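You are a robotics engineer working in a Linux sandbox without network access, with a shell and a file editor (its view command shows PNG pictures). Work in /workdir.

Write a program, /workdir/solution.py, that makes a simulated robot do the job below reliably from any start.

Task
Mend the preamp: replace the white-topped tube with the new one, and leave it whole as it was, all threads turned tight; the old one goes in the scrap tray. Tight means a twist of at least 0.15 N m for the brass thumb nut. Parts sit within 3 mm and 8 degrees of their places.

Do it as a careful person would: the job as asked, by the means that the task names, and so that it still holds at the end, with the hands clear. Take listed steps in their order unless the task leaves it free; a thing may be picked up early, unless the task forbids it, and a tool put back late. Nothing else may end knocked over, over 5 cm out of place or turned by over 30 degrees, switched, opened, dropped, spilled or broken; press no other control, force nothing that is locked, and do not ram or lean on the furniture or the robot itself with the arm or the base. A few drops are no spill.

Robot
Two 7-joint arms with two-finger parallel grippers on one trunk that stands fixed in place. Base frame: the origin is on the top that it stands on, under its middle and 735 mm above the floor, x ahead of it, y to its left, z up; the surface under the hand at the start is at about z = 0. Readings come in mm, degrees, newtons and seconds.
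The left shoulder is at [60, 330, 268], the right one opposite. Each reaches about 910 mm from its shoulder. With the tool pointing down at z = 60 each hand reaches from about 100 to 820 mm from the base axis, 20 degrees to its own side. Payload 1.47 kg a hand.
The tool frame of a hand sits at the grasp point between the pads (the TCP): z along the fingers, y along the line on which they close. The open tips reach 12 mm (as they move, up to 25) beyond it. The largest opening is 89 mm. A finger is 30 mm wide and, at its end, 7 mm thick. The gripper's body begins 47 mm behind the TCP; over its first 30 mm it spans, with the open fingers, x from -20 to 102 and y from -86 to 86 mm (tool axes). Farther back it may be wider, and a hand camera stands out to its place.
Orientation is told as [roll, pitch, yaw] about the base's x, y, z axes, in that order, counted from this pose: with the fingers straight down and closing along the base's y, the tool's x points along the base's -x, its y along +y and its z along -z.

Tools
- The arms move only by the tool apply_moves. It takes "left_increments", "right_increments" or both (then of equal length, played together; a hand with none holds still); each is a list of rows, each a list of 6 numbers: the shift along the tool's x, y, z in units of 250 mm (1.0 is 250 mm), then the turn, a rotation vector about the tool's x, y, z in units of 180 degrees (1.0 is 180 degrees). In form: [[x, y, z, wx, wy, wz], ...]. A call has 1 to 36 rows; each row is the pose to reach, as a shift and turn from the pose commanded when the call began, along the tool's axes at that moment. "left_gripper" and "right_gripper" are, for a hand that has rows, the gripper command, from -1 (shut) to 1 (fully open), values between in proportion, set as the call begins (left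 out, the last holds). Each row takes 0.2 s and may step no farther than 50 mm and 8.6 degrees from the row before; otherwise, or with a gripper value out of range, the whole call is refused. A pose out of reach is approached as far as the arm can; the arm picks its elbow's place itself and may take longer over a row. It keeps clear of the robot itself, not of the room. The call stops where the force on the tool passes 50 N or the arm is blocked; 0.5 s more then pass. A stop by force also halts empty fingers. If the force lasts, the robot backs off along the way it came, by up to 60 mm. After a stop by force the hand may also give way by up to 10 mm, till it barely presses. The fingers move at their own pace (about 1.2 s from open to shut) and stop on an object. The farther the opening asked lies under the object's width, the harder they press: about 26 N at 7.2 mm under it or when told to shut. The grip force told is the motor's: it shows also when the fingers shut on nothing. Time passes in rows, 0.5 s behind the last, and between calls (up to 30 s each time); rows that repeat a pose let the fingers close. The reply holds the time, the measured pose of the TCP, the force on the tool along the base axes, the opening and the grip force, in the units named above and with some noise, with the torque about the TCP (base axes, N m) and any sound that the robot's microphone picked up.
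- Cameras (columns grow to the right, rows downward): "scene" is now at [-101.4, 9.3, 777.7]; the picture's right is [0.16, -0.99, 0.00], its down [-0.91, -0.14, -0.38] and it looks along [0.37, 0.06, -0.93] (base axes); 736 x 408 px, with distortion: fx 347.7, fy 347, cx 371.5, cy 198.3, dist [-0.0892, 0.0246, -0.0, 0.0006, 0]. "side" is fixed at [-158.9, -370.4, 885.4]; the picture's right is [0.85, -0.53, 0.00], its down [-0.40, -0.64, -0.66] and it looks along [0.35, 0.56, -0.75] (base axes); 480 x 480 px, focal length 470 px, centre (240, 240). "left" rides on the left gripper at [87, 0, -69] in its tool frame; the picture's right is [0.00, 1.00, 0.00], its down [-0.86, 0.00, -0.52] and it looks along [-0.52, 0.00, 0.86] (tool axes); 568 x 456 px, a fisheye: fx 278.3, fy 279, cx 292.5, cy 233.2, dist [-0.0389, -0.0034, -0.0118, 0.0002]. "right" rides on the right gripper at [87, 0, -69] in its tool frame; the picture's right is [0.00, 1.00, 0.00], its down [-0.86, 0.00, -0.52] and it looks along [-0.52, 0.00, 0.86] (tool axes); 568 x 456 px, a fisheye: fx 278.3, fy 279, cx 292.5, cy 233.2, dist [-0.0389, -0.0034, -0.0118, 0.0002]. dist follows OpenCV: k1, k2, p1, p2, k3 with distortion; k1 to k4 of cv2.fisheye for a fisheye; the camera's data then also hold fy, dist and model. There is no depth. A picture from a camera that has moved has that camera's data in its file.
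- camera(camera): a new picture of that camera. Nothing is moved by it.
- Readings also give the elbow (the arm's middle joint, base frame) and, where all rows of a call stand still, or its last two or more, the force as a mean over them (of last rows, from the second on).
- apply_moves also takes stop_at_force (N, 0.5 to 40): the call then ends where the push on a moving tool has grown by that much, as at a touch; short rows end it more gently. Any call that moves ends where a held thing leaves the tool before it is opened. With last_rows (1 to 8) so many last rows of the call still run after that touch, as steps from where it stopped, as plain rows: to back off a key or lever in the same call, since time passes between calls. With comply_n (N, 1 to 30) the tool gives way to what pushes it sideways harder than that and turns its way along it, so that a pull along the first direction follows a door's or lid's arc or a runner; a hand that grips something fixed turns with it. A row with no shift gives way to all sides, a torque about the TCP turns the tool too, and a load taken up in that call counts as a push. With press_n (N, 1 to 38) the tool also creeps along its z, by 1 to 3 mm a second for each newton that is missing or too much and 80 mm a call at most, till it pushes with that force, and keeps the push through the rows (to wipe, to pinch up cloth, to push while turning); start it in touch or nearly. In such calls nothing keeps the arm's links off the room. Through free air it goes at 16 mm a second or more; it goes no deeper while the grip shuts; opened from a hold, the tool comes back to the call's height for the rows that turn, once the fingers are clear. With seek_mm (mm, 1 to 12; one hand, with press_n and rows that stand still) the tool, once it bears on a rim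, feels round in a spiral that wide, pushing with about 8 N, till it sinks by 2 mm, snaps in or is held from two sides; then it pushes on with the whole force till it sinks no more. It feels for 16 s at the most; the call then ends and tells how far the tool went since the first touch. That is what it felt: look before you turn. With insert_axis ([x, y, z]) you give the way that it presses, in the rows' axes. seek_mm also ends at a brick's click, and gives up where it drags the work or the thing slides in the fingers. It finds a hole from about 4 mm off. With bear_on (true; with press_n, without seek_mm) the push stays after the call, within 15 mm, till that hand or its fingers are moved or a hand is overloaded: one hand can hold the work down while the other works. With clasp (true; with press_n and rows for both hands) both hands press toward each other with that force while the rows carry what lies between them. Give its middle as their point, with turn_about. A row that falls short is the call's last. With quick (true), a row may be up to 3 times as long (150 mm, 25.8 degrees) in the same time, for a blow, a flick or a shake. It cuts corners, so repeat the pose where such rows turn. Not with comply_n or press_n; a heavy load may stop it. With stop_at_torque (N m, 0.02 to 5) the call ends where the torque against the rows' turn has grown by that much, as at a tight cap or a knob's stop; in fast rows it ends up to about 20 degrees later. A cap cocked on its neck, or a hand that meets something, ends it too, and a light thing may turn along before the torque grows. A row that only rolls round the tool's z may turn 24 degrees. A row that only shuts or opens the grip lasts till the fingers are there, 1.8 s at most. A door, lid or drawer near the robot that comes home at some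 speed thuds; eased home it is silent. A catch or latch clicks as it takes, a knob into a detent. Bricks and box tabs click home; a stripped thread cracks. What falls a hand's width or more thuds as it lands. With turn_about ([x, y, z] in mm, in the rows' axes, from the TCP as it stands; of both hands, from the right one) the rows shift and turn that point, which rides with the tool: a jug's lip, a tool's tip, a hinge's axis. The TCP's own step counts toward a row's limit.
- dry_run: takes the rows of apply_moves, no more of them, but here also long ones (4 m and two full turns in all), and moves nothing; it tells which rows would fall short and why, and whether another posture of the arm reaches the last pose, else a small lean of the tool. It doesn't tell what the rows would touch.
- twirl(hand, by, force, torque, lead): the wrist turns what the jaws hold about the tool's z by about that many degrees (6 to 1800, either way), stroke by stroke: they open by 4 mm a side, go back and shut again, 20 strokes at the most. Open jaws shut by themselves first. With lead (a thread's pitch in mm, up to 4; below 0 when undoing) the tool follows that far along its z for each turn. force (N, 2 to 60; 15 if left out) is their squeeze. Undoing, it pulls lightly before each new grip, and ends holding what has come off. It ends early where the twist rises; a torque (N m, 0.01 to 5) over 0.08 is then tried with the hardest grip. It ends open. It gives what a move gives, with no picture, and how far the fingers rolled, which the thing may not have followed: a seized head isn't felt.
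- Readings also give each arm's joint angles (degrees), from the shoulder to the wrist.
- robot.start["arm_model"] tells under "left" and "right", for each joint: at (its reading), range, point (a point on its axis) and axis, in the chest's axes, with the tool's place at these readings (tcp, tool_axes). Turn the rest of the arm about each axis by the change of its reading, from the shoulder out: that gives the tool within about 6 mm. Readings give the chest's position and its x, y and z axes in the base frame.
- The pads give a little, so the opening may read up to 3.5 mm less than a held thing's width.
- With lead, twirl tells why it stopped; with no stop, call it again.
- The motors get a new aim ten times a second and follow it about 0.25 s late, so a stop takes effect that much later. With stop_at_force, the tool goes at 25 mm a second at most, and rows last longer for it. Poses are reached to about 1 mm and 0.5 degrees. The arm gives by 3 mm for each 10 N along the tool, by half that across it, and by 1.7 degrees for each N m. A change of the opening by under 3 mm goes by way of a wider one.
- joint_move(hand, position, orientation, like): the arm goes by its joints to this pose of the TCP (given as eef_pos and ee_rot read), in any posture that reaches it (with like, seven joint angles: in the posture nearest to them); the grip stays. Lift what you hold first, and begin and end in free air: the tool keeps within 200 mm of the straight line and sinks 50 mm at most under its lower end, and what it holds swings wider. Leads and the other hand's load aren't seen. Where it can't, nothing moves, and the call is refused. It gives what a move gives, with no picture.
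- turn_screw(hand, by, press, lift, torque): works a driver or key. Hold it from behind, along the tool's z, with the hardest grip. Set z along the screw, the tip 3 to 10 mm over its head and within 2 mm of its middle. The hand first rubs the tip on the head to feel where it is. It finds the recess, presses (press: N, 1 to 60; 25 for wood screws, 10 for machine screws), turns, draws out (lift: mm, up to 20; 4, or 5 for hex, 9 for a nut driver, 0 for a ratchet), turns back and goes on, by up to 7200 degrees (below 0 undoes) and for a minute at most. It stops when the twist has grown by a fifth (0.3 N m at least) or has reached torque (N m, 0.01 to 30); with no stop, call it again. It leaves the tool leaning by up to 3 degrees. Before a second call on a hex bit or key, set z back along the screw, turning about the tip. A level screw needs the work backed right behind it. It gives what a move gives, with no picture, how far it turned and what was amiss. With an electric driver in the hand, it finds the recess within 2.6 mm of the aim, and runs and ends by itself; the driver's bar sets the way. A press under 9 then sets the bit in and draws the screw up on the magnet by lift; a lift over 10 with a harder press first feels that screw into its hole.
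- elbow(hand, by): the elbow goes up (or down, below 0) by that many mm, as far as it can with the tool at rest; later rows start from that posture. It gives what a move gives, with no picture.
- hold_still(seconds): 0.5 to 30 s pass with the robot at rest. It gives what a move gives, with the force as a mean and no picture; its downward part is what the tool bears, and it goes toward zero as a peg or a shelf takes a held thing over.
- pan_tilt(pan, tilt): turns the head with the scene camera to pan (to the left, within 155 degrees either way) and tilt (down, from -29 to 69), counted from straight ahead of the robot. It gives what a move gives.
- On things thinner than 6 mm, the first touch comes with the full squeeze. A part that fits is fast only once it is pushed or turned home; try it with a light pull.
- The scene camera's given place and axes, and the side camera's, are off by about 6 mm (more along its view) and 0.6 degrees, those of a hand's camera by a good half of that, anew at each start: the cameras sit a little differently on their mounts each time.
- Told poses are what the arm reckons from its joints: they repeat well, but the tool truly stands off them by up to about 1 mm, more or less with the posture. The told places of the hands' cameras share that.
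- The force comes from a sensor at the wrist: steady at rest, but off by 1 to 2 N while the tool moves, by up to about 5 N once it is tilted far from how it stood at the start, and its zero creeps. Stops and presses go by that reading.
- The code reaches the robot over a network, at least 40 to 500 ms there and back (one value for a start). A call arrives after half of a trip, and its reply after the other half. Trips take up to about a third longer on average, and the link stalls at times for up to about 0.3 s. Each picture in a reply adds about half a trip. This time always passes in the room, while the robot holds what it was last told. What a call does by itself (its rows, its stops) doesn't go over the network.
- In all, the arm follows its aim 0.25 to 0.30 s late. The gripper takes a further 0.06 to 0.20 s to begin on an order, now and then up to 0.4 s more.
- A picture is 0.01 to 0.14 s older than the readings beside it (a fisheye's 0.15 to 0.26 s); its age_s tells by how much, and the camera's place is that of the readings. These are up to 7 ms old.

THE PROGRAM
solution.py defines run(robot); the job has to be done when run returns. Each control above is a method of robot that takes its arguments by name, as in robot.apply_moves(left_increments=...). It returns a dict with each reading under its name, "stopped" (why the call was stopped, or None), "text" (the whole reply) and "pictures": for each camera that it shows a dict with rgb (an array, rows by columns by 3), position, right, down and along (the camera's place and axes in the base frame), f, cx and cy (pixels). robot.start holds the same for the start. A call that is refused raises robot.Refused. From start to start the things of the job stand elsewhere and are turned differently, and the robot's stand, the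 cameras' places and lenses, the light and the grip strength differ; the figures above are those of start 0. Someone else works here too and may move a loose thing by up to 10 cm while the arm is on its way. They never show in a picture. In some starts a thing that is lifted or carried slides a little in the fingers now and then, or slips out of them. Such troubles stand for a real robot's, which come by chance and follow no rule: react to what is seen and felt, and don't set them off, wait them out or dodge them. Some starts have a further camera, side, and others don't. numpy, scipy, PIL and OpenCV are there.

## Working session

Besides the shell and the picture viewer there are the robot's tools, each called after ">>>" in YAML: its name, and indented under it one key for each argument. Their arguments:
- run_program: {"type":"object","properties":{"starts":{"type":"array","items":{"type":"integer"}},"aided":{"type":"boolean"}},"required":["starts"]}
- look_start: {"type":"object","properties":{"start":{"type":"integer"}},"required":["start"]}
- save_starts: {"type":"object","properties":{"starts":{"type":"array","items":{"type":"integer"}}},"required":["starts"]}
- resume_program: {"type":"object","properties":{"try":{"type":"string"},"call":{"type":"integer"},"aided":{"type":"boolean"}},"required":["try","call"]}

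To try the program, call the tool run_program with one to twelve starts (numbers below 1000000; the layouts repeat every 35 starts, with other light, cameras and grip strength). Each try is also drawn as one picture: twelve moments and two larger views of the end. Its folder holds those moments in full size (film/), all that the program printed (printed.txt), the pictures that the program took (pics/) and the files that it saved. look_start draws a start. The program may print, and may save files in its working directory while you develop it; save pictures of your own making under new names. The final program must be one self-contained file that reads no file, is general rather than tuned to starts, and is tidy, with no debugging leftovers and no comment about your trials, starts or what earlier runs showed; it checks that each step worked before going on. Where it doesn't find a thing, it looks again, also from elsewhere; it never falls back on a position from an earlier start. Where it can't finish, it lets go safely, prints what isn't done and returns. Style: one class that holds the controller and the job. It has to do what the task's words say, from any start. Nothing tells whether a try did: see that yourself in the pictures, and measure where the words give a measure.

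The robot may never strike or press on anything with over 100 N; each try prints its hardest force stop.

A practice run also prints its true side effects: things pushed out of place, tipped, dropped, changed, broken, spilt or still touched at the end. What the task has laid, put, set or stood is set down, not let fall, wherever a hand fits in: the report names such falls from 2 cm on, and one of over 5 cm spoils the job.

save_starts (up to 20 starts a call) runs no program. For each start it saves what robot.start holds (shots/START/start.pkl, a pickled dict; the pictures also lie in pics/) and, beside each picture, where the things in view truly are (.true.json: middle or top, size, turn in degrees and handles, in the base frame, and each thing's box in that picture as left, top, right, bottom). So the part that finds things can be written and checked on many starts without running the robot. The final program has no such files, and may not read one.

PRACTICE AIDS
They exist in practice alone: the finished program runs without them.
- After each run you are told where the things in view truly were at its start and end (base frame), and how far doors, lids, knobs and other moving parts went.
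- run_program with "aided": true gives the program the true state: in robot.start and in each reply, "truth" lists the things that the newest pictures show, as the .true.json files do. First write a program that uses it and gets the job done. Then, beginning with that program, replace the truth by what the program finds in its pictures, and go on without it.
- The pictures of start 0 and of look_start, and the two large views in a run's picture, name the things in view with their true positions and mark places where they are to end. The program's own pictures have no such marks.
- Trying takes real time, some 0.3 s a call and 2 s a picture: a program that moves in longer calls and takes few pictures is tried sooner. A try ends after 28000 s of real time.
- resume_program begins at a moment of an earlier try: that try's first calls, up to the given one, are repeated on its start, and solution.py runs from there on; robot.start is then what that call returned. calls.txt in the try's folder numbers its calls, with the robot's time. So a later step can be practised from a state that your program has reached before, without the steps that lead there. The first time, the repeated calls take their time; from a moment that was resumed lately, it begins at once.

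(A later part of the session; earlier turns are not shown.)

```bash
cd /workdir && wc -l src/*.py && cat src/a_head.py && cat src/a_robot.py
```

```text
  210 src/a_head.py
  142 src/a_robot.py
  381 src/b_see.py
  798 src/c_job.py
   68 src/debug.py
 1599 total
"""Mends the preamp: swaps its white-topped tube for the new one and closes it up again.

Lengths are in mm and angles in degrees. A "place" is (x, y, turn) on the table. The preamp's own
axes start in the middle of its cage: u points to its back and v to its left.
"""
from functools import lru_cache, partial
from heapq import heappop, heappush
from itertools import islice
from types import SimpleNamespace as Record

import cv2
import numpy as np
from scipy.optimize import least_squares
from scipy.spatial.transform import Rotation

UP = np.array([0.0, 0.0, 1.0])
HANDS = ("right", "left")

# Heights over the table.
MAT, TRAY_FLOOR, TRAY_RIM, CHASSIS, SOCKET_TOP, CAGE_TOP, STUD_TOP = 9, 4, 28, 39, 51, 123, 135
# The preamp's parts, in its own axes.
BOARD = (-60, 120), (-240, 240)
BODY = (-45, 105), (-105, 105)
TRANSFORMER = (56, 98), (19, 80)
CAPACITORS = (65, 89), (-81, -18)
KNOBS = (-58, -45), (-82, 82)
RING_STANDS = (-15, 180, 0), (75, 180, 0)
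CAGE = (-28, 28), (-83, 83)
TRAY = (-57, 57), (-42, 42)
STUD_V, SOCKET_V = 68, 26
CAGE_HEIGHT, NUT_HEIGHT, NUT_RADIUS, THREAD_TURNS, PITCH = 84, 13, 12.2, 6, 1.0
# A tube, along its axis: pins, brown base, glass, and a dome round DOME.
PINS, BASE, DOME, TUBE_LENGTH, BASE_RADIUS, GLASS_RADIUS = 11, 29.5, 60.3, 74, 14.6, 13.7
FLAT_TILT = 91.7  # from the vertical, of a tube that lies on level ground
# Where parts wait on the free end of the mat, in the board's axes.
WAITING = {"cage": (-15, -204), "new tube": (92, -215), "old tube": (92, -215),
           "left nut": (40, -158), "right nut": (94, -158)}
# A tube that is laid at this spot, with its top this way, is easy to stand up.
LYING_SPOT, LYING_WAY = (40, -190), 235
# How far the TCP is over the underside of what the hand holds from above.
NUT_HOLD, TUBE_HOLD, CAGE_HOLD = 27.5, 65, 83
# The hand's turns against the preamp as a tube goes in (clear of the posts, with the red mark in
# view), and their costs.
FITTING_TURNS = (-52, 0), (45, 3)
# How far back from a point and how high over it the hand is held to look at it, best first.
CLOSE_UP = (90, 100), (40, 120), (90, 160), (0, 160), (-50, 190)
FROM_ABOVE = (20, 85), (0, 120), (-40, 130), (60, 130)
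TIGHT = 0.28  # N m, with a margin over what is asked
# Joint angles of an arm that is out of the way, and of one that is about to work.
PARKED = {"right": (-20, -30, 0, 120, 0, 90, 0), "left": (-155, 25, 0, 95, 0, 60, 0)}
READY = {"right": (45, -10, 0, 105, 0, 85, 0), "left": (-25, -20, 0, 105, 0, 95, 0)}
HAND_CAMERA = np.array([87.0, 0.0, -69.0])
ROW_UNITS = np.array([250, 250, 250, 180, 180, 180])
WIDE_OPEN, HOVER = 89, 70


# ---------------------------------------------------------------------------------- geometry

def unit(v):
    return v / (np.linalg.norm(v, axis=-1, keepdims=True) + 1e-9)


def heading(angle):
    a = np.radians(angle)
    return np.stack([np.cos(a), np.sin(a), np.zeros_like(a)], -1)


def bearing(v):
    return np.degrees(np.arctan2(v[1], v[0]))


def leaning(azimuth, tilt):
    """The direction that leans from the vertical by tilt toward azimuth."""
    t = np.radians(tilt)[..., None]
    return heading(azimuth) * np.sin(t) + UP * np.cos(t)


def wrapped(angle):
    return (angle + 180) % 360 - 180


def turned(axis, angle):
    return Rotation.from_rotvec(np.asarray(axis) * angle, degrees=True).as_matrix()


def turn_between(a, b):
    """The rotation vector from orientation a to b, in the axes of a."""
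    return Rotation.from_matrix(a.T @ b).as_rotvec(degrees=True)


def aligning(a, b):
    """The least rotation that takes direction a to b."""
    return turned(unit(np.cross(a, b)), np.degrees(np.arccos(np.clip(a @ b, -1, 1))))


def downward(yaw):
    """The tool's axes with the fingers straight down."""
    return turned(UP, yaw) @ np.diag([-1.0, 1.0, -1.0])


def grid(*axes):
    return np.stack(np.meshgrid(*axes, indexing="ij"), -1).astype(float)


def placed(place, points):
    """Points given in a thing's own axes, for one place of it or for many."""
    place, points = np.asarray(place, float)[..., None, :], np.asarray(points, float)
    c, s = np.cos(np.radians(place[..., 2])), np.sin(np.radians(place[..., 2]))
    u, v, z = points[..., 0], points[..., 1], points[..., 2]
    return np.stack([place[..., 0] + c * u - s * v, place[..., 1] + s * u + c * v, z + 0 * c], -1)


def rim(shape, z, spacing=10):
    """Points round a rectangle, and their outward normals."""
    points, normals = [], []
    for k in (0, 1):
        low, high = shape[1 - k]
        for t in np.linspace(low + 5, high - 5, int((high - low) / spacing) + 1):
            for side, sign in zip(shape[k], (-1, 1)):
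                points.append((side, t, z) if k == 0 else (t, side, z))
                normals.append((sign, 0, 0) if k == 0 else (0, sign, 0))
    return np.array(points, float), np.array(normals, float)


def block(place, u, v, z, corner=0):
    """An upright box with rounded corners."""
    middle = placed(place, [[np.mean(u), np.mean(v), np.mean(z)]])[0]
    return Record(middle=middle, axes=turned(UP, place[2]), corner=corner, top=z[1],
                  half=np.ptp([u, v, z], axis=1) / 2)


def post(point, radius, z):
    return block((point[0], point[1], 0), (-radius, radius), (-radius, radius), z, radius)


def outside(a, b):
    """The signed distance from a shape, given the distances along two of its axes."""
    return np.hypot(np.maximum(a, 0), np.maximum(b, 0)) + np.minimum(np.maximum(a, b), 0)


def beside(solid, points):
    """The signed distance of points from a solid, as seen from above."""
    d = np.abs((points - solid.middle) @ solid.axes) - solid.half + solid.corner
    return outside(d[..., 0], d[..., 1]) - solid.corner


def distance(solid, points):
    return outside(beside(solid, points), np.abs(points[..., 2] - solid.middle[2]) - solid.half[2])


def hidden(solids, eye, points):
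    """Which points the solids hide from the eye."""
    covered, span = np.zeros(points.shape[:-1], bool), np.vstack([eye, points.reshape(-1, 3)]).T.copy()
    low, high = span.min(1), span.max(1)
    for solid in solids:
        if (np.abs(solid.middle - (low + high) / 2) > (high - low) / 2 + np.abs(solid.axes) @ solid.half).any():
            continue
        start, way = (eye - solid.middle) @ solid.axes, (points - eye) @ solid.axes + 1e-9
        half = solid.half - np.array([0.2, 0.2, 0]) * solid.corner
        a, b = (-half - start) / way, (half - start) / way
        covered |= np.minimum(a, b).max(-1).clip(0) < np.maximum(a, b).min(-1).clip(None, 1)
    return covered


def shell(x, y, z, far_y=None, spacing=7):
    """Points on a box whose width may change from y at z[0] to far_y at z[1]."""
    far_y = far_y or y
    counts = [int(abs(b - a) / spacing) + 2 for a, b in (x, far_y, z)]
    s = grid(*[np.linspace(0, 1, n) for n in counts]).reshape(-1, 3)
    a, b, c = s[((s == 0) | (s == 1)).any(1)].T
    across = (1 - c) * (y[0] + b * (y[1] - y[0])) + c * (far_y[0] + b * (far_y[1] - far_y[0]))
    return np.c_[x[0] + a * (x[1] - x[0]), across, z[0] + c * (z[1] - z[0])]


def nut_shape(top):
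    return np.vstack([top + NUT_RADIUS * heading(np.arange(0, 360, 45)) - UP * z for z in (0, NUT_HEIGHT)])


def tube_shape(centre, axis):
    a = unit(np.cross(axis, [0.6, 0.8, 0.01]))
    ring = heading(np.arange(0, 360, 45.0))[:, :2] @ np.array([a, np.cross(axis, a)])
    profile = ((0, 9), (PINS, 15), (BASE, 15), (45, 14), (DOME, 14), (TUBE_LENGTH, 3))
    return np.vstack([centre + axis * (t - TUBE_LENGTH / 2) + r * ring for t, r in profile])


def tube_solid(tube):
    level = np.hypot(*tube.axis[:2])
    length, height = 15 + 22 * level, 15 + 22 * abs(tube.axis[2])
    return block((*tube.centre[:2], bearing(tube.axis)), (-length, length), (-15, 15),
                 (tube.centre[2] - height, tube.centre[2] + height), 15)


def climb(score, start, span, rounds=5, steps=2):
    """Finds the best of a score over ever finer grids; the score takes many tries at once."""
    best, span = np.array(start, float), np.array(span, float)
    moves = grid(*[np.linspace(-1, 1, 2 * steps + 1) if s else [0] for s in span])
    for _ in range(rounds):
        tries = best + moves.reshape(-1, len(span)) * span
        values = np.concatenate([score(tries[i:i + 4000]) for i in range(0, len(tries), 4000)])
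        best, span = tries[np.argmax(values)], span / 2
    return best, values.max()


def peaks(values, count):
    """Flat indices of the highest local peaks of a map."""
    values = values.astype(np.float32)
    top = (values >= cv2.dilate(values, np.ones((7, 7), np.uint8))) & (values > 0)
    return sorted(np.flatnonzero(top), key=lambda i: -values.flat[i])[:count]


# ---------------------------------------------------------------------------------- hand and arm

def pose(position, tool, opening=WIDE_OPEN, cost=0.0):
    """A pose of the hand; where there is a choice, those of low cost come first."""
    return Record(position=np.array(position, float), tool=tool, opening=opening, cost=cost)


def shifted(goal, step):
    return pose(goal.position + step, goal.tool, goal.opening, goal.cost)


def raised(goal, height):
    return shifted(goal, UP * height)


def between(a, b, share):
    return pose(a.position + (b.position - a.position) * share,
                a.tool @ turned(turn_between(a.tool, b.tool), share))


def tip_reach(opening):
    return float(np.interp(opening, [12, 25, 35, 50, 70, 89], [25, 24.8, 24.2, 22.3, 18.4, 11.8]))


def hand_shape(opening):
    """The hand's convex parts in the tool's axes: (fingers, the rest, what its camera can't see)."""
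    tip, pad = tip_reach(opening), opening / 2
    finger = [shell((-15, 15), (pad, pad + 7), (tip, tip - 12)),
              shell((-15, 15), (pad, pad + 13), (tip - 12, tip - 42))]
    knuckle = [shell((-18, 18), (pad, pad + 14), (tip - 42, tip - 72), (pad - 5, pad + 43), 10),
               shell((-18, 18), (pad - 5, pad + 48), (tip - 72, tip - 90), spacing=12)]
    body = [shell((-22, 38), (-52, 52), (-47, -160), spacing=14)]
    behind = [shell((68, 112), (-15, 15), (-66, -106), spacing=12),
              shell((38, 68), (-15, 15), (-85, -130), spacing=15),
              shell((-58, -22), (-30, 30), (-88, -127), spacing=14)]
    return (finger + [part * [1, -1, 1] for part in finger],
            knuckle + [part * [1, -1, 1] for part in knuckle] + body, behind)


@lru_cache(None)
def hand_points(opening):
    """Points on the hand, and the room that each of them needs."""
    fingers, body, behind = hand_shape(opening)
    fingers, rest = np.vstack(fingers), np.vstack(body + behind)
    return np.vstack([fingers, rest]), np.repeat([2, 7], [len(fingers), len(rest)])


def hand_room(goal, solids, load=None):
    """How much more room than they need the hand and its load have at a pose."""
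    points, needs = hand_points(round(goal.opening))
    over_mat = (goal.position[2] + points @ goal.tool[2] - MAT - needs)[needs > 2].min()
    if load is not None:
        points, needs = np.vstack([points, load]), np.r_[needs, np.full(len(load), 6)]
    points = goal.position + points @ goal.tool.T
    near = [solid for solid in solids if beside(solid, goal.position) < 220]
    return min([over_mat] + [(distance(solid, points) - needs).min() for solid in near])


def arm_at(model, angles):
    """The arm's joints and its tool's pose at these joint angles."""
    angles = np.array(angles, float)
    turn, shift, joints, axes = np.eye(3), model.chest, [], []
    steps = turned(model.axis, (angles - model.at)[:, None])
    for point, axis, step in zip(model.point, model.axis, steps):
        joints.append(turn @ point + shift)
        axes.append(turn @ axis)
        turn = turn @ step
        shift = joints[-1] - turn @ point
    arm = pose(turn @ model.tcp + shift, turn @ model.tool_axes.T)
    arm.angles, arm.joints, arm.axes = angles, np.array(joints), np.array(axes)
    return arm


def posture(model, goal):
    """The arm as near to a pose as it gets with its elbow up; "fits" tells if it gets there."""
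    upright = np.array([0, 0, 0.02, 0, 0, 0])

    def misses(angles):
        arm = arm_at(model, np.r_[angles, 0])
        return np.r_[arm.position - goal.position, 200 * (arm.tool - goal.tool)[:, 2], upright @ angles]

    def slopes(angles):
        arm = arm_at(model, np.r_[angles, 0])
        motion = np.c_[np.cross(arm.axes, arm.position - arm.joints),
                       200 * np.cross(arm.axes, arm.tool[:, 2])]
        return np.vstack([np.radians(motion[:6]).T, upright])

    low, high = np.array([[-130, -85, -42, 25, -110, 15], [130, 90, 42, 180, 110, 165]])
    swing = bearing(goal.position - 200 * goal.tool[:, 2] - model.point[0]) * model.axis[0, 2]
    start = np.clip([swing, -10, 0, 110, 0, 80], low + 1, high - 1)
    best = least_squares(misses, start, slopes, (low, high), ftol=1e-3, max_nfev=40)
    arm = arm_at(model, np.r_[best.x, 0])
    roll = turn_between(arm.tool, goal.tool)[2] * np.sign(arm.axes[6] @ arm.tool[:, 2])
    arm = arm_at(model, np.r_[best.x, roll])
    arm.fits = np.linalg.norm(best.fun[:6]) < 1.5 and abs(roll) < 165
    return arm


def arm_room(arm, solids):
    """How much room the forearm and the wrist have."""
    bends = [arm.joints[3], arm.joints[5], arm.position - 247 * arm.tool[:, 2],
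             arm.position - 170 * arm.tool[:, 2]]
    spine = np.vstack([np.linspace(a, b, 5)[1:] for a, b in zip(bends, bends[1:])])
    return min([spine[:, 2].min() - MAT] + [distance(solid, spine).min() for solid in solids]) - 55


def tube_grasps(tube):
    """Ways to take a tube between the fingers, with the hand leaning along them."""
    if tube.tilt == 0:
        choices = [(yaw, 53, 45, 0) for yaw in range(0, 360, 15)]
    else:
        choices = [(bearing(tube.axis) + flip + skew, along, opening, cost + (48 - along) / 7)
                   for flip in (0, 180) for along in (48, 36, 20)
                   for skew, opening, cost in ((0, 54, 0), (0, 42, 2), (0, 36, 5), (12, 46, 5), (-12, 46, 5))]
    grasps = []
    for yaw, along, opening, cost in choices:
        for lean in range(-60, 61, 15):
            tool = downward(yaw) @ turned((0, 1, 0), lean)
            fingers = tool[:, 2]
            position = tube.centre + tube.axis * (along - TUBE_LENGTH / 2) - 12 * fingers
            if tube.tilt > 65:  # The fingers' corners have to stay off what the tube lies on.
                position += UP * (12.8 * abs(fingers[2]) + 15 * abs(tool[2, 0]) - 10.5)
            grasps.append(pose(position, tool, opening, cost + (lean / 15) ** 2 / 2 + abs(lean) / 10))
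    return grasps




def carried(name, points, grasp, righting=np.eye(3), lying=False):
    """A thing in the hand: its outline in the tool's axes, and the tool's axes to put it down with."""
    return Record(name=name, points=(points - grasp.position) @ grasp.tool, resting=righting @ grasp.tool,
                  lying=lying)


def tube_load(name, tube, grasp, lying=False):
    """A tube as it comes to be in a grasp, whose pads turn it square to them."""
    across = grasp.tool[:, 1]
    axis = unit(tube.axis - across * (tube.axis @ across))
    way = bearing(axis)
    righting = (turned(UP, LYING_WAY - way) @ aligning(axis, leaning(way, FLAT_TILT)) if lying else
                aligning(axis, UP))
    return carried(name, tube_shape(tube.centre, axis), grasp, righting, lying)
```

```bash
cd /workdir && cat src/b_see.py
```

```text
# ---------------------------------------------------------------------------------- pictures

def make_view(picture):
    """A picture as three tones (log light, log red over green, log green over blue)."""
    rgb = picture["rgb"].astype(np.float32)
    soft = np.log(cv2.GaussianBlur(rgb, (0, 0), 1.0) + 6)
    light = np.log(cv2.GaussianBlur(rgb, (0, 0), 0.6).mean(2) + 6)
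    eye = np.array(picture["position"], float)
    axes = np.array([picture["right"], picture["down"], picture["along"]], float)
    return Record(tones=np.dstack([light, soft[..., 0] - soft[..., 1], soft[..., 1] - soft[..., 2]]),
                  eye=eye, axes=axes, told=(eye, axes), fisheye=picture.get("model") == "fisheye",
                  focal=np.array([picture["f"], picture.get("fy", picture["f"])], np.float32),
                  middle=np.array([picture["cx"], picture["cy"]], np.float32),
                  dist=[float(k) for k in picture.get("dist", [0] * 5)])


def remount(view, mount):
    """Corrects a hand camera's told place by its shift and turn on the mount."""
    view.eye = view.told[0] + view.tool @ mount[:3]
    view.axes = view.told[1] @ turned(view.tool @ mount[3:], 1).T


def blank_hand(view, hand):
    """Blanks what a hand's camera shows of that hand, and the lens's dark border."""
    blank = np.ones(view.tones.shape[:2], np.uint8)
    cv2.circle(blank, view.middle.astype(int).tolist(), int(view.focal[0] * 1.01), 0, -1)
    fingers, body, _ = hand_shape(hand.opening)
    for part in fingers + body:
        pixels = project(view, hand.position + part @ hand.tool.T)
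        cv2.fillConvexPoly(blank, cv2.convexHull(pixels.astype(np.int32)), 1)
    view.tones[cv2.dilate(blank, np.ones((9, 9), np.uint8)) > 0] = np.nan


def project(view, points):
    x, y, z = np.moveaxis(((points - view.eye) @ view.axes.T).astype(np.float32), -1, 0)
    k = view.dist
    if view.fisheye:
        r = np.hypot(x, y) + 1e-6
        angle = np.minimum(np.arctan2(r, z), 1.3)
        q = angle * angle
        scale = angle * (1 + q * (k[0] + q * (k[1] + q * (k[2] + q * k[3])))) / r
    else:
        z = np.maximum(z, 1)
        q = (x * x + y * y) / (z * z)
        scale = (1 + q * (k[0] + q * (k[1] + q * k[4]))) / z
    return np.stack([x * scale, y * scale], -1) * view.focal + view.middle


def sample(view, points):
    """The tones that the view shows at points; NaN where it doesn't show them."""
    pixels = project(view, points).astype(np.float32)
    flat = pixels.reshape(-1, 2)
    padded = np.pad(flat, ((0, -len(flat) % 512), (0, 0))).reshape(-1, 512, 2)
    tones = cv2.remap(view.tones, padded, None, cv2.INTER_LINEAR, borderValue=(np.nan,) * 3)
    return tones.reshape(-1, 3)[:len(flat)].reshape(pixels.shape[:-1] + (3,))


def lightness(tones):
    return tones[..., 0]


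def darkness(tones):
    return -tones[..., 0]


def greyness(tones):
    return -tones[..., 2]


def redness(tones):
    return np.clip((tones[..., 1] - tones[..., 2] - 0.3) / 0.6, 0, 1)


def brassiness(tones):
    """Yellow, or the glare that a nut's face throws back."""
    yellow, glare = (tones[..., 2] - tones[..., 1] - 0.3) / 0.35, (tones[..., 0] - 5.2) / 0.15
    return np.clip(np.maximum(yellow, glare), 0, 1)


def tint(tones):
    """Reddish above zero and greenish below; wood and grey come out alike."""
    return tones[..., 1] - 0.55 * tones[..., 2]


def brownness(view, tones):
    brown = np.clip((tint(tones) - view.cast) / 0.1, -0.5, 1)
    return brown * (tones[..., 1] < 0.6) * (tones[..., 0] < view.level)


def mean_seen(values, prior):
    """The mean over the last axis of what was seen, drawn toward zero where that is little."""
    return np.nansum(values, -1) / (np.isfinite(values).sum(-1) + prior)


def outline_score(views, places, shape, z, look, gap, solids=(), wall=0):
    """How much more of a look there is just inside a rectangle than outside it, at each place.

    The edges that face the camera count only if a wall's height is given, and then at its foot.
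    """
    own, outward = rim(shape, z, max(4 * gap, 6))
    tops = placed(places, own)
    normals, steps = placed(places, own + outward) - tops, []
    for view in views:
        facing = ((view.eye - tops) * normals).sum(-1) > 8
        points = tops - facing[..., None] * UP * wall
        step = look(sample(view, points - gap * normals)) - look(sample(view, points + gap * normals))
        unseen = hidden(solids, view.eye, points) | facing & (wall == 0)
        steps.append(np.where(unseen, np.nan, np.tanh(step / 0.3)))
    return mean_seen(np.concatenate(steps, -1), len(own) / 4)


def cage_score(views, places, gap, top):
    return outline_score(views, places, CAGE, top, darkness, gap, wall=CAGE_HEIGHT)


def hole_score(views, places, top):
    """How well the stud holes show, bright or dark, in the even top of a cage at each place."""
    holes = placed(places, [[0, STUD_V, top], [0, -STUD_V, top]])[..., None, :]
    ring, terms = heading(np.arange(0, 360, 30.0)), []
    for view in views:
        inner, around = (lightness(sample(view, holes + ring * r)) for r in (2, 4.4))
        level = around.mean(-1, keepdims=True)
        terms.append(np.tanh(np.abs(inner - level) / 0.25) - np.tanh(np.abs(around - level) / 0.25))
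    return mean_seen(np.stack(terms, -1).reshape(len(holes), -1), 3)


def preamp_score(views, places, gap, caged, solids):
    body = outline_score(views, places, BODY, CHASSIS, lightness, gap, solids)
    if caged:
        return (body + 2 * cage_score(views, places, gap, CAGE_TOP)) / 3
    return (2 * body + outline_score(views, places, TRANSFORMER, 76, darkness, gap)) / 3


def fit_place(score, place, span):
    """The place within a span of a given one that scores best, and its score."""
    step = 3 if span[0] < 50 else 5
    tries = place + grid(*[np.arange(-(s // step) * step, s + 1, step) for s in span]).reshape(-1, 3)
    values = np.concatenate([score(tries[i:i + 2000], step) for i in range(0, len(tries), 2000)])
    return climb(lambda places: score(places, 1), tries[values.argmax()], np.array([0.8, 0.8, 0.7]) * step)


def nut_score(views, tops, gap, solids=()):
    """How well a nut's top face shows round each of these points."""
    ring, tops = heading(np.arange(0, 360, 15.0)), tops[:, None]
    terms = []
    for view in views:
        blur = max(gap, np.linalg.norm(view.eye - tops[0]) / 180)
        hub, face, edge, beyond = (sample(view, tops + ring * r)
                                   for r in (2.9, 5.5, NUT_RADIUS - blur, NUT_RADIUS + blur))
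        step = 0.7 * (brassiness(edge) - brassiness(beyond)) + lightness(edge - beyond)
        term = (np.tanh(step) + 0.5 * np.tanh(2 * lightness(face - hub))
                + 0.5 * (brassiness(face) + brassiness(edge) - 1.5)) / 1.5
        terms.append(np.where(hidden(solids, view.eye, tops), np.nan, term))
    return mean_seen(np.concatenate(terms, -1), 4)


def fit_nut(views, top, span, solids=()):
    """The middle of a nut's top within a span of a given point, and its score."""
    top, _ = climb(lambda tops: nut_score(views, tops, 3, solids), top, span, 1, 6)
    return climb(lambda tops: nut_score(views, tops, 0.8, solids), top, np.minimum(span, 2.5), 6)


def tube_evidence(view, centres, axes, gap, solids):
    """Sums and weights for each of a tube's features, for many poses of it."""
    sight = unit(view.eye - centres)
    end_on = (sight * axes).sum(-1)
    side_on = np.sqrt((1 - end_on ** 2).clip(1e-4))
    sight, axis, centre = sight[:, None], axes[:, None], centres[:, None]
    side = unit(np.cross(axis, sight))
    front = np.cross(side, axis)

    def at(along, radius=0.0, angle=0.0):
        along, angle = np.asarray(along)[..., None], np.radians(angle)[..., None]
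        outward = side * np.sin(angle) + front * np.cos(angle)
        return centre + axis * (along - TUBE_LENGTH / 2) + radius * outward

    def edge(points, normals, signed=False):
        across = unit(normals) * gap
        along = np.cross(across, sight)
        d, e = (sample(view, points + way) - sample(view, points - way) for way in (across, along))
        size = [np.sqrt((x * x * np.float32([1, 2, 2])).sum(-1)) for x in (d, e)]
        return np.tanh((lightness(d) if signed else size[0]) / 0.25) - 0.7 * np.tanh(size[1] / 0.25)

    def ripple(points):
        return np.tanh(np.abs(np.diff(lightness(sample(view, points)))) / 0.3)

    flanks, fan, circle = np.repeat([90, -90], 4), np.arange(-75, 76, 25), np.arange(-150, 151, 30)
    outward = np.sign(flanks)[:, None] * side
    bend, round_ = np.radians(fan)[:, None], np.radians(circle)[:, None]
    rising = np.cross(sight, side * np.cos(bend) - front * np.sin(bend))
    ball = np.cross(sight, side) * np.cos(round_) + side * np.sin(round_)
    dome = edge(at(DOME) + GLASS_RADIUS * ball, ball)
    wall = at(np.repeat([16, 24], 3), BASE_RADIUS, np.tile([-40, 0, 40], 2))
    gaudy = np.abs(sample(view, at([30, 40, 50, 60]))[..., 1] - view.cast - 0.1)
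    free = ~hidden(solids, view.eye, at([18, 42, 62])).T
    features = [
        (edge(at(np.tile([33, 40, 47, 54], 2), GLASS_RADIUS, flanks), outward), side_on * free[1]),
        (edge(at(np.tile([13, 18, 23, 28], 2), BASE_RADIUS, flanks), outward), side_on * free[0]),
        (np.where((np.abs(circle) < 100) | (end_on[:, None] > 0.6), dome, np.nan), free[2]),
        (edge(at(BASE, 14.2, fan), rising, True), (2 * side_on).clip(0, 1) * free[0]),
        (edge(at(PINS, BASE_RADIUS, fan), -rising, True), side_on * free[0]),
        (brownness(view, sample(view, wall)), side_on ** 2 * free[0]),
        (ripple(at(62) + 8 * ball), free[2]),
        (ripple(at(5, 10, np.arange(-60, 61, 20))), ((0.6 - end_on) / 0.4).clip(0, 1) * free[0]),
        (-np.clip((gaudy - 0.3) / 0.2, 0, 1), free[1])]
    nearness = (300 / np.linalg.norm(view.eye - centres, axis=-1)).clip(0, 1.5)
    return np.array([[np.nan_to_num(values).mean(-1) * weight * nearness for values, weight in features],
                     [np.isfinite(values).mean(-1) * weight * nearness for values, weight in features]])


def tube_score(views, centres, axes, gap, solids=()):
    """How well a tube shows in each of these poses."""
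    total, weight = sum(tube_evidence(view, centres, axes, gap, solids) for view in views)
    return np.array([1, 1, 1, 1, 0.5, 1, 0.5, 0.5, 2]) @ (total / (weight + 0.6)) / 6.5


def fit_tube(views, tube, span, solids=()):
    """The centre of a tube of known axis within a span of the given one, and its score."""
    def score(gap):
        return lambda centres: tube_score(views, centres, np.tile(tube.axis, (len(centres), 1)), gap, solids)

    centre, _ = climb(score(2), tube.centre, span, 1, 3)
    return climb(score(1), centre, np.minimum(span, 1.5), 4)


def whiteness(views, tube):
    """How bright and even a tube's dome is: high for a white top and low for a mirror one."""
    values = []
    for view in views:
        dome = tube.centre + tube.axis * (DOME + 3 - TUBE_LENGTH / 2)
        spots = grid(*[np.linspace(-6, 6, 7)] * 2).reshape(-1, 2) @ view.axes[:2]
        light = lightness(sample(view, dome + spots))
        values.append(light.mean() - view.level - 2 * light.std())
    return mean_seen(np.array(values), 1e-6)


def mark_bearing(views, tube, solids=()):
    """The way that the red mark on a standing tube's base faces, or None if it doesn't show."""
    angles = np.arange(0, 360, 1.5)
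    outward = heading(angles) @ aligning(UP, tube.axis).T
    along = np.array([15, 18, 21, 24])[:, None, None] - TUBE_LENGTH / 2
    wall = tube.centre + tube.axis * along + BASE_RADIUS * outward
    votes = []
    for view in views:
        facing = outward @ unit(np.cross(np.cross(tube.axis, view.eye - tube.centre), tube.axis))
        red = np.nan_to_num(tint(sample(view, wall)) - view.cast) * ~hidden(solids, view.eye, wall)
        red = red.mean(0) * (facing > 0.25)
        if red.max() > 0.25:
            near = np.abs(wrapped(angles - angles[red.argmax()])) < 25
            share = (red - red.max() / 2).clip(0) * near * facing
            votes.append(unit(share @ heading(angles)) * red.max() * facing[red.argmax()] ** 2)
    return bearing(np.sum(votes, 0)) if votes else None


def caged_preamp(views):
    """The place that looks most like two brass nuts on a dark cage, and how much it does."""
    plane = grid(np.arange(60, 560, 2), np.arange(-300, 600, 2), [CAGE_TOP + NUT_HEIGHT])[:, :, 0]
    radius = np.linalg.norm(grid(np.arange(-22, 23, 2), np.arange(-22, 23, 2)), axis=-1)
    core, ring = (m / m.sum() for m in (radius <= 10, (radius > 16) & (radius <= 22)))
    total = 0
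    for view in views:
        tones = sample(view, plane)
        brass = np.nan_to_num(brassiness(tones))
        dark = np.nan_to_num(np.clip((view.level - 0.1 - lightness(tones)) / 0.3, 0, 1))
        spot = cv2.filter2D(brass, -1, core - ring) * cv2.filter2D(dark, -1, ring)
        total = total + np.sqrt(cv2.dilate(spot.clip(0), np.ones((7, 7), np.uint8)))
    total = cv2.GaussianBlur(total, (0, 0), 2)
    pairs = []
    for turn in range(-90, 90, 2):
        dx, dy, _ = heading(turn + 90.0) * STUD_V / 2
        both = np.minimum(*[cv2.warpAffine(total, np.array([[1, 0, s * dy], [0, 1, s * dx]]),
                                           total.shape[::-1]) for s in (1, -1)])
        pairs.append((np.r_[plane.reshape(-1, 3)[both.argmax(), :2], turn], both.max()))
    return max(pairs, key=lambda pair: pair[1])


def patch(around, reach, spacing, z=0):
    """A square of points round a spot, as far as it lies over the table."""
    low, high = np.maximum(around[:2] - reach, (50, -450)), np.minimum(around[:2] + reach, (520, 750))
    return grid(*[np.arange(a, max(b, a + 1), spacing) for a, b in zip(low, high)], [z])[:, :, 0]


def free_of(solids, points, room):
    return np.min([distance(solid, points) for solid in solids], 0) > room


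def spot_tray(views, around, reach):
    plane = patch(around, reach + 60, 3, TRAY_RIM / 2)
    red = mean_seen(np.stack([redness(sample(view, plane)) for view in views], -1), 0.01)
    red = cv2.morphologyEx(np.uint8(red > 0.45), cv2.MORPH_CLOSE, np.ones((5, 5), np.uint8))
    red = cv2.morphologyEx(red, cv2.MORPH_OPEN, np.ones((5, 5), np.uint8))
    count, labels = cv2.connectedComponents(red)
    fits = []
    for label in range(1, count):
        points = plane[labels == label][:, :2].astype(np.float32)
        middle, size, turn = cv2.minAreaRect(points)
        if 400 < len(points) < 2500:
            fits += [fit_place(lambda places, gap: outline_score(views, places, TRAY, TRAY_RIM, redness, gap + 1),
                               np.r_[middle, turn + quarter], (18, 18, 12)) for quarter in (0, 90)]
    place, score = max(fits, key=lambda fit: fit[1], default=(None, 0))
    if score > 0.3:
        return Record(centre=np.r_[place[:2], TRAY_RIM], score=score, solid=block(place, *TRAY, (0, TRAY_RIM), 10))
    return None


def spot_cage(views, around, reach, turn, floor):
    fits = []
    for ground in (0, MAT):
        top, span = ground + CAGE_HEIGHT, (min(reach, 150),) * 2 + (min(reach / 4, 45),)
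        outline = partial(cage_score, views, top=top)
        place, _ = fit_place(outline, np.r_[around[:2], turn], span)
        place, score = climb(lambda places: outline(places, 1.5) + hole_score(views, places, top),
                             place, (6, 12, 2), 4, 6)
        if floor(np.r_[place[:2], 0]) == ground and score > 0.65:
            fits.append(Record(centre=np.r_[place[:2], top], place=place, score=score,
                               solid=block(place, *CAGE, (ground, top))))
    return max(fits, key=lambda fit: fit.score, default=None)


def spot_nut(views, around, reach, floor, solids):
    tops = patch(around, reach, 2.5)
    tops[..., 2] = floor(tops) + NUT_HEIGHT
    brass = mean_seen(np.stack([brassiness(sample(view, tops)) for view in views], -1), 0.5)
    seeds = peaks(cv2.blur(brass, (7, 7)) * free_of(solids, tops, 6), 6)
    fits = [fit_nut(views, tops.reshape(-1, 3)[seed], (8, 8, 0), solids) for seed in seeds]
    fits = [(top, score) for top, score in fits if score > 0.4 and free_of(solids, top, 6)]
    if fits:
        top, score = max(fits, key=lambda fit: fit[1])
        return Record(centre=top, score=score, solid=post(top, 13, (top[2] - NUT_HEIGHT, top[2])))
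    return None


def spot_tube(views, around, reach, floor, solids):
    """A tube that stands, leans or lies."""
    def resting(poses):
        """Centres and axes for rows of x, y, azimuth and tilt."""
        axes = leaning(poses[:, 2], poses[:, 3].clip(0, 130))
        centres, level = poses[:, :3] * [1, 1, 0], np.hypot(axes[:, 0], axes[:, 1])
        heights = [floor(centres + along * axes) - along * axes[:, 2] + radius * level
                   for along, radius in ((-TUBE_LENGTH / 2, 5), (BASE - TUBE_LENGTH / 2, BASE_RADIUS))]
        dome = (DOME - TUBE_LENGTH / 2) * axes
        heights.append(floor(centres + dome) - dome[:, 2] + GLASS_RADIUS)
        return centres + UP * np.max(heights, 0)[:, None], axes

    def score(poses, gap):
        centres, axes = resting(poses)
        return tube_score(views, centres, axes, gap, solids) * free_of(solids, centres, 6)

    def refined(start):
        span = np.array([4, 4, 10, 12]) * [1, 1, start[3] > 0, start[3] > 0]
        best, _ = climb(partial(score, gap=2.2), start, span, 2)
        best, value = climb(partial(score, gap=1.2), best, span * 0.4, 4)
        return refined(best * [1, 1, 0, 0]) if start[3] > 0 and best[3] < 22 else (best, value)

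    plane = patch(around, reach, 4)
    spots = plane.reshape(-1, 3)
    standing = np.c_[spots, np.zeros(len(spots))]
    values = np.concatenate([score(standing[i:i + 4000], 2.5) for i in range(0, len(spots), 4000)])
    seeds = [standing[i] for i in peaks(values.reshape(plane.shape[:2]), 3)]
    bases = plane + UP * (floor(plane) + 18)[..., None]
    brown = [np.where(hidden(solids, view.eye, bases), np.nan, brownness(view, sample(view, bases)))
             for view in views]
    brown = mean_seen(np.stack(brown, -1), 1)
    brown = cv2.GaussianBlur(brown, (0, 0), 1.5) - cv2.blur(brown.clip(0), (17, 17))
    brown *= free_of(solids, bases, 0)
    tilted = grid(*[np.arange(-8, 9, 4)] * 2, np.arange(0, 360, 15), [35, 55, 73, 91]).reshape(-1, 4)
    along = np.c_[leaning(tilted[:, 2], tilted[:, 3])[:, :2], np.zeros((len(tilted), 2))]
    tries = ([standing[i] + tilted + 17 * along for i in peaks(brown, 12)]
             + [seed + tilted - 15 * along for seed in seeds])
    tries = [(poses, score(poses, 3)) for poses in tries]
    seeds += [poses[values.argmax()] for poses, values in sorted(tries, key=lambda t: -t[1].max())[:3]]
    best, value = max(map(refined, seeds), key=lambda fit: fit[1], default=(None, 0))
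    if value < 0.22:
        return None
    (centre,), (axis,) = resting(best[None])
    if abs(best[3] - FLAT_TILT) < 6 and np.ptp(floor(centre + np.outer([-26, 23], axis))) == 0:
        best[3] = FLAT_TILT
        (centre,), (axis,) = resting(best[None])
    tube = Record(centre=centre, axis=axis, tilt=best[3], score=value)
    tube.solid = tube_solid(tube)
    return tube
```

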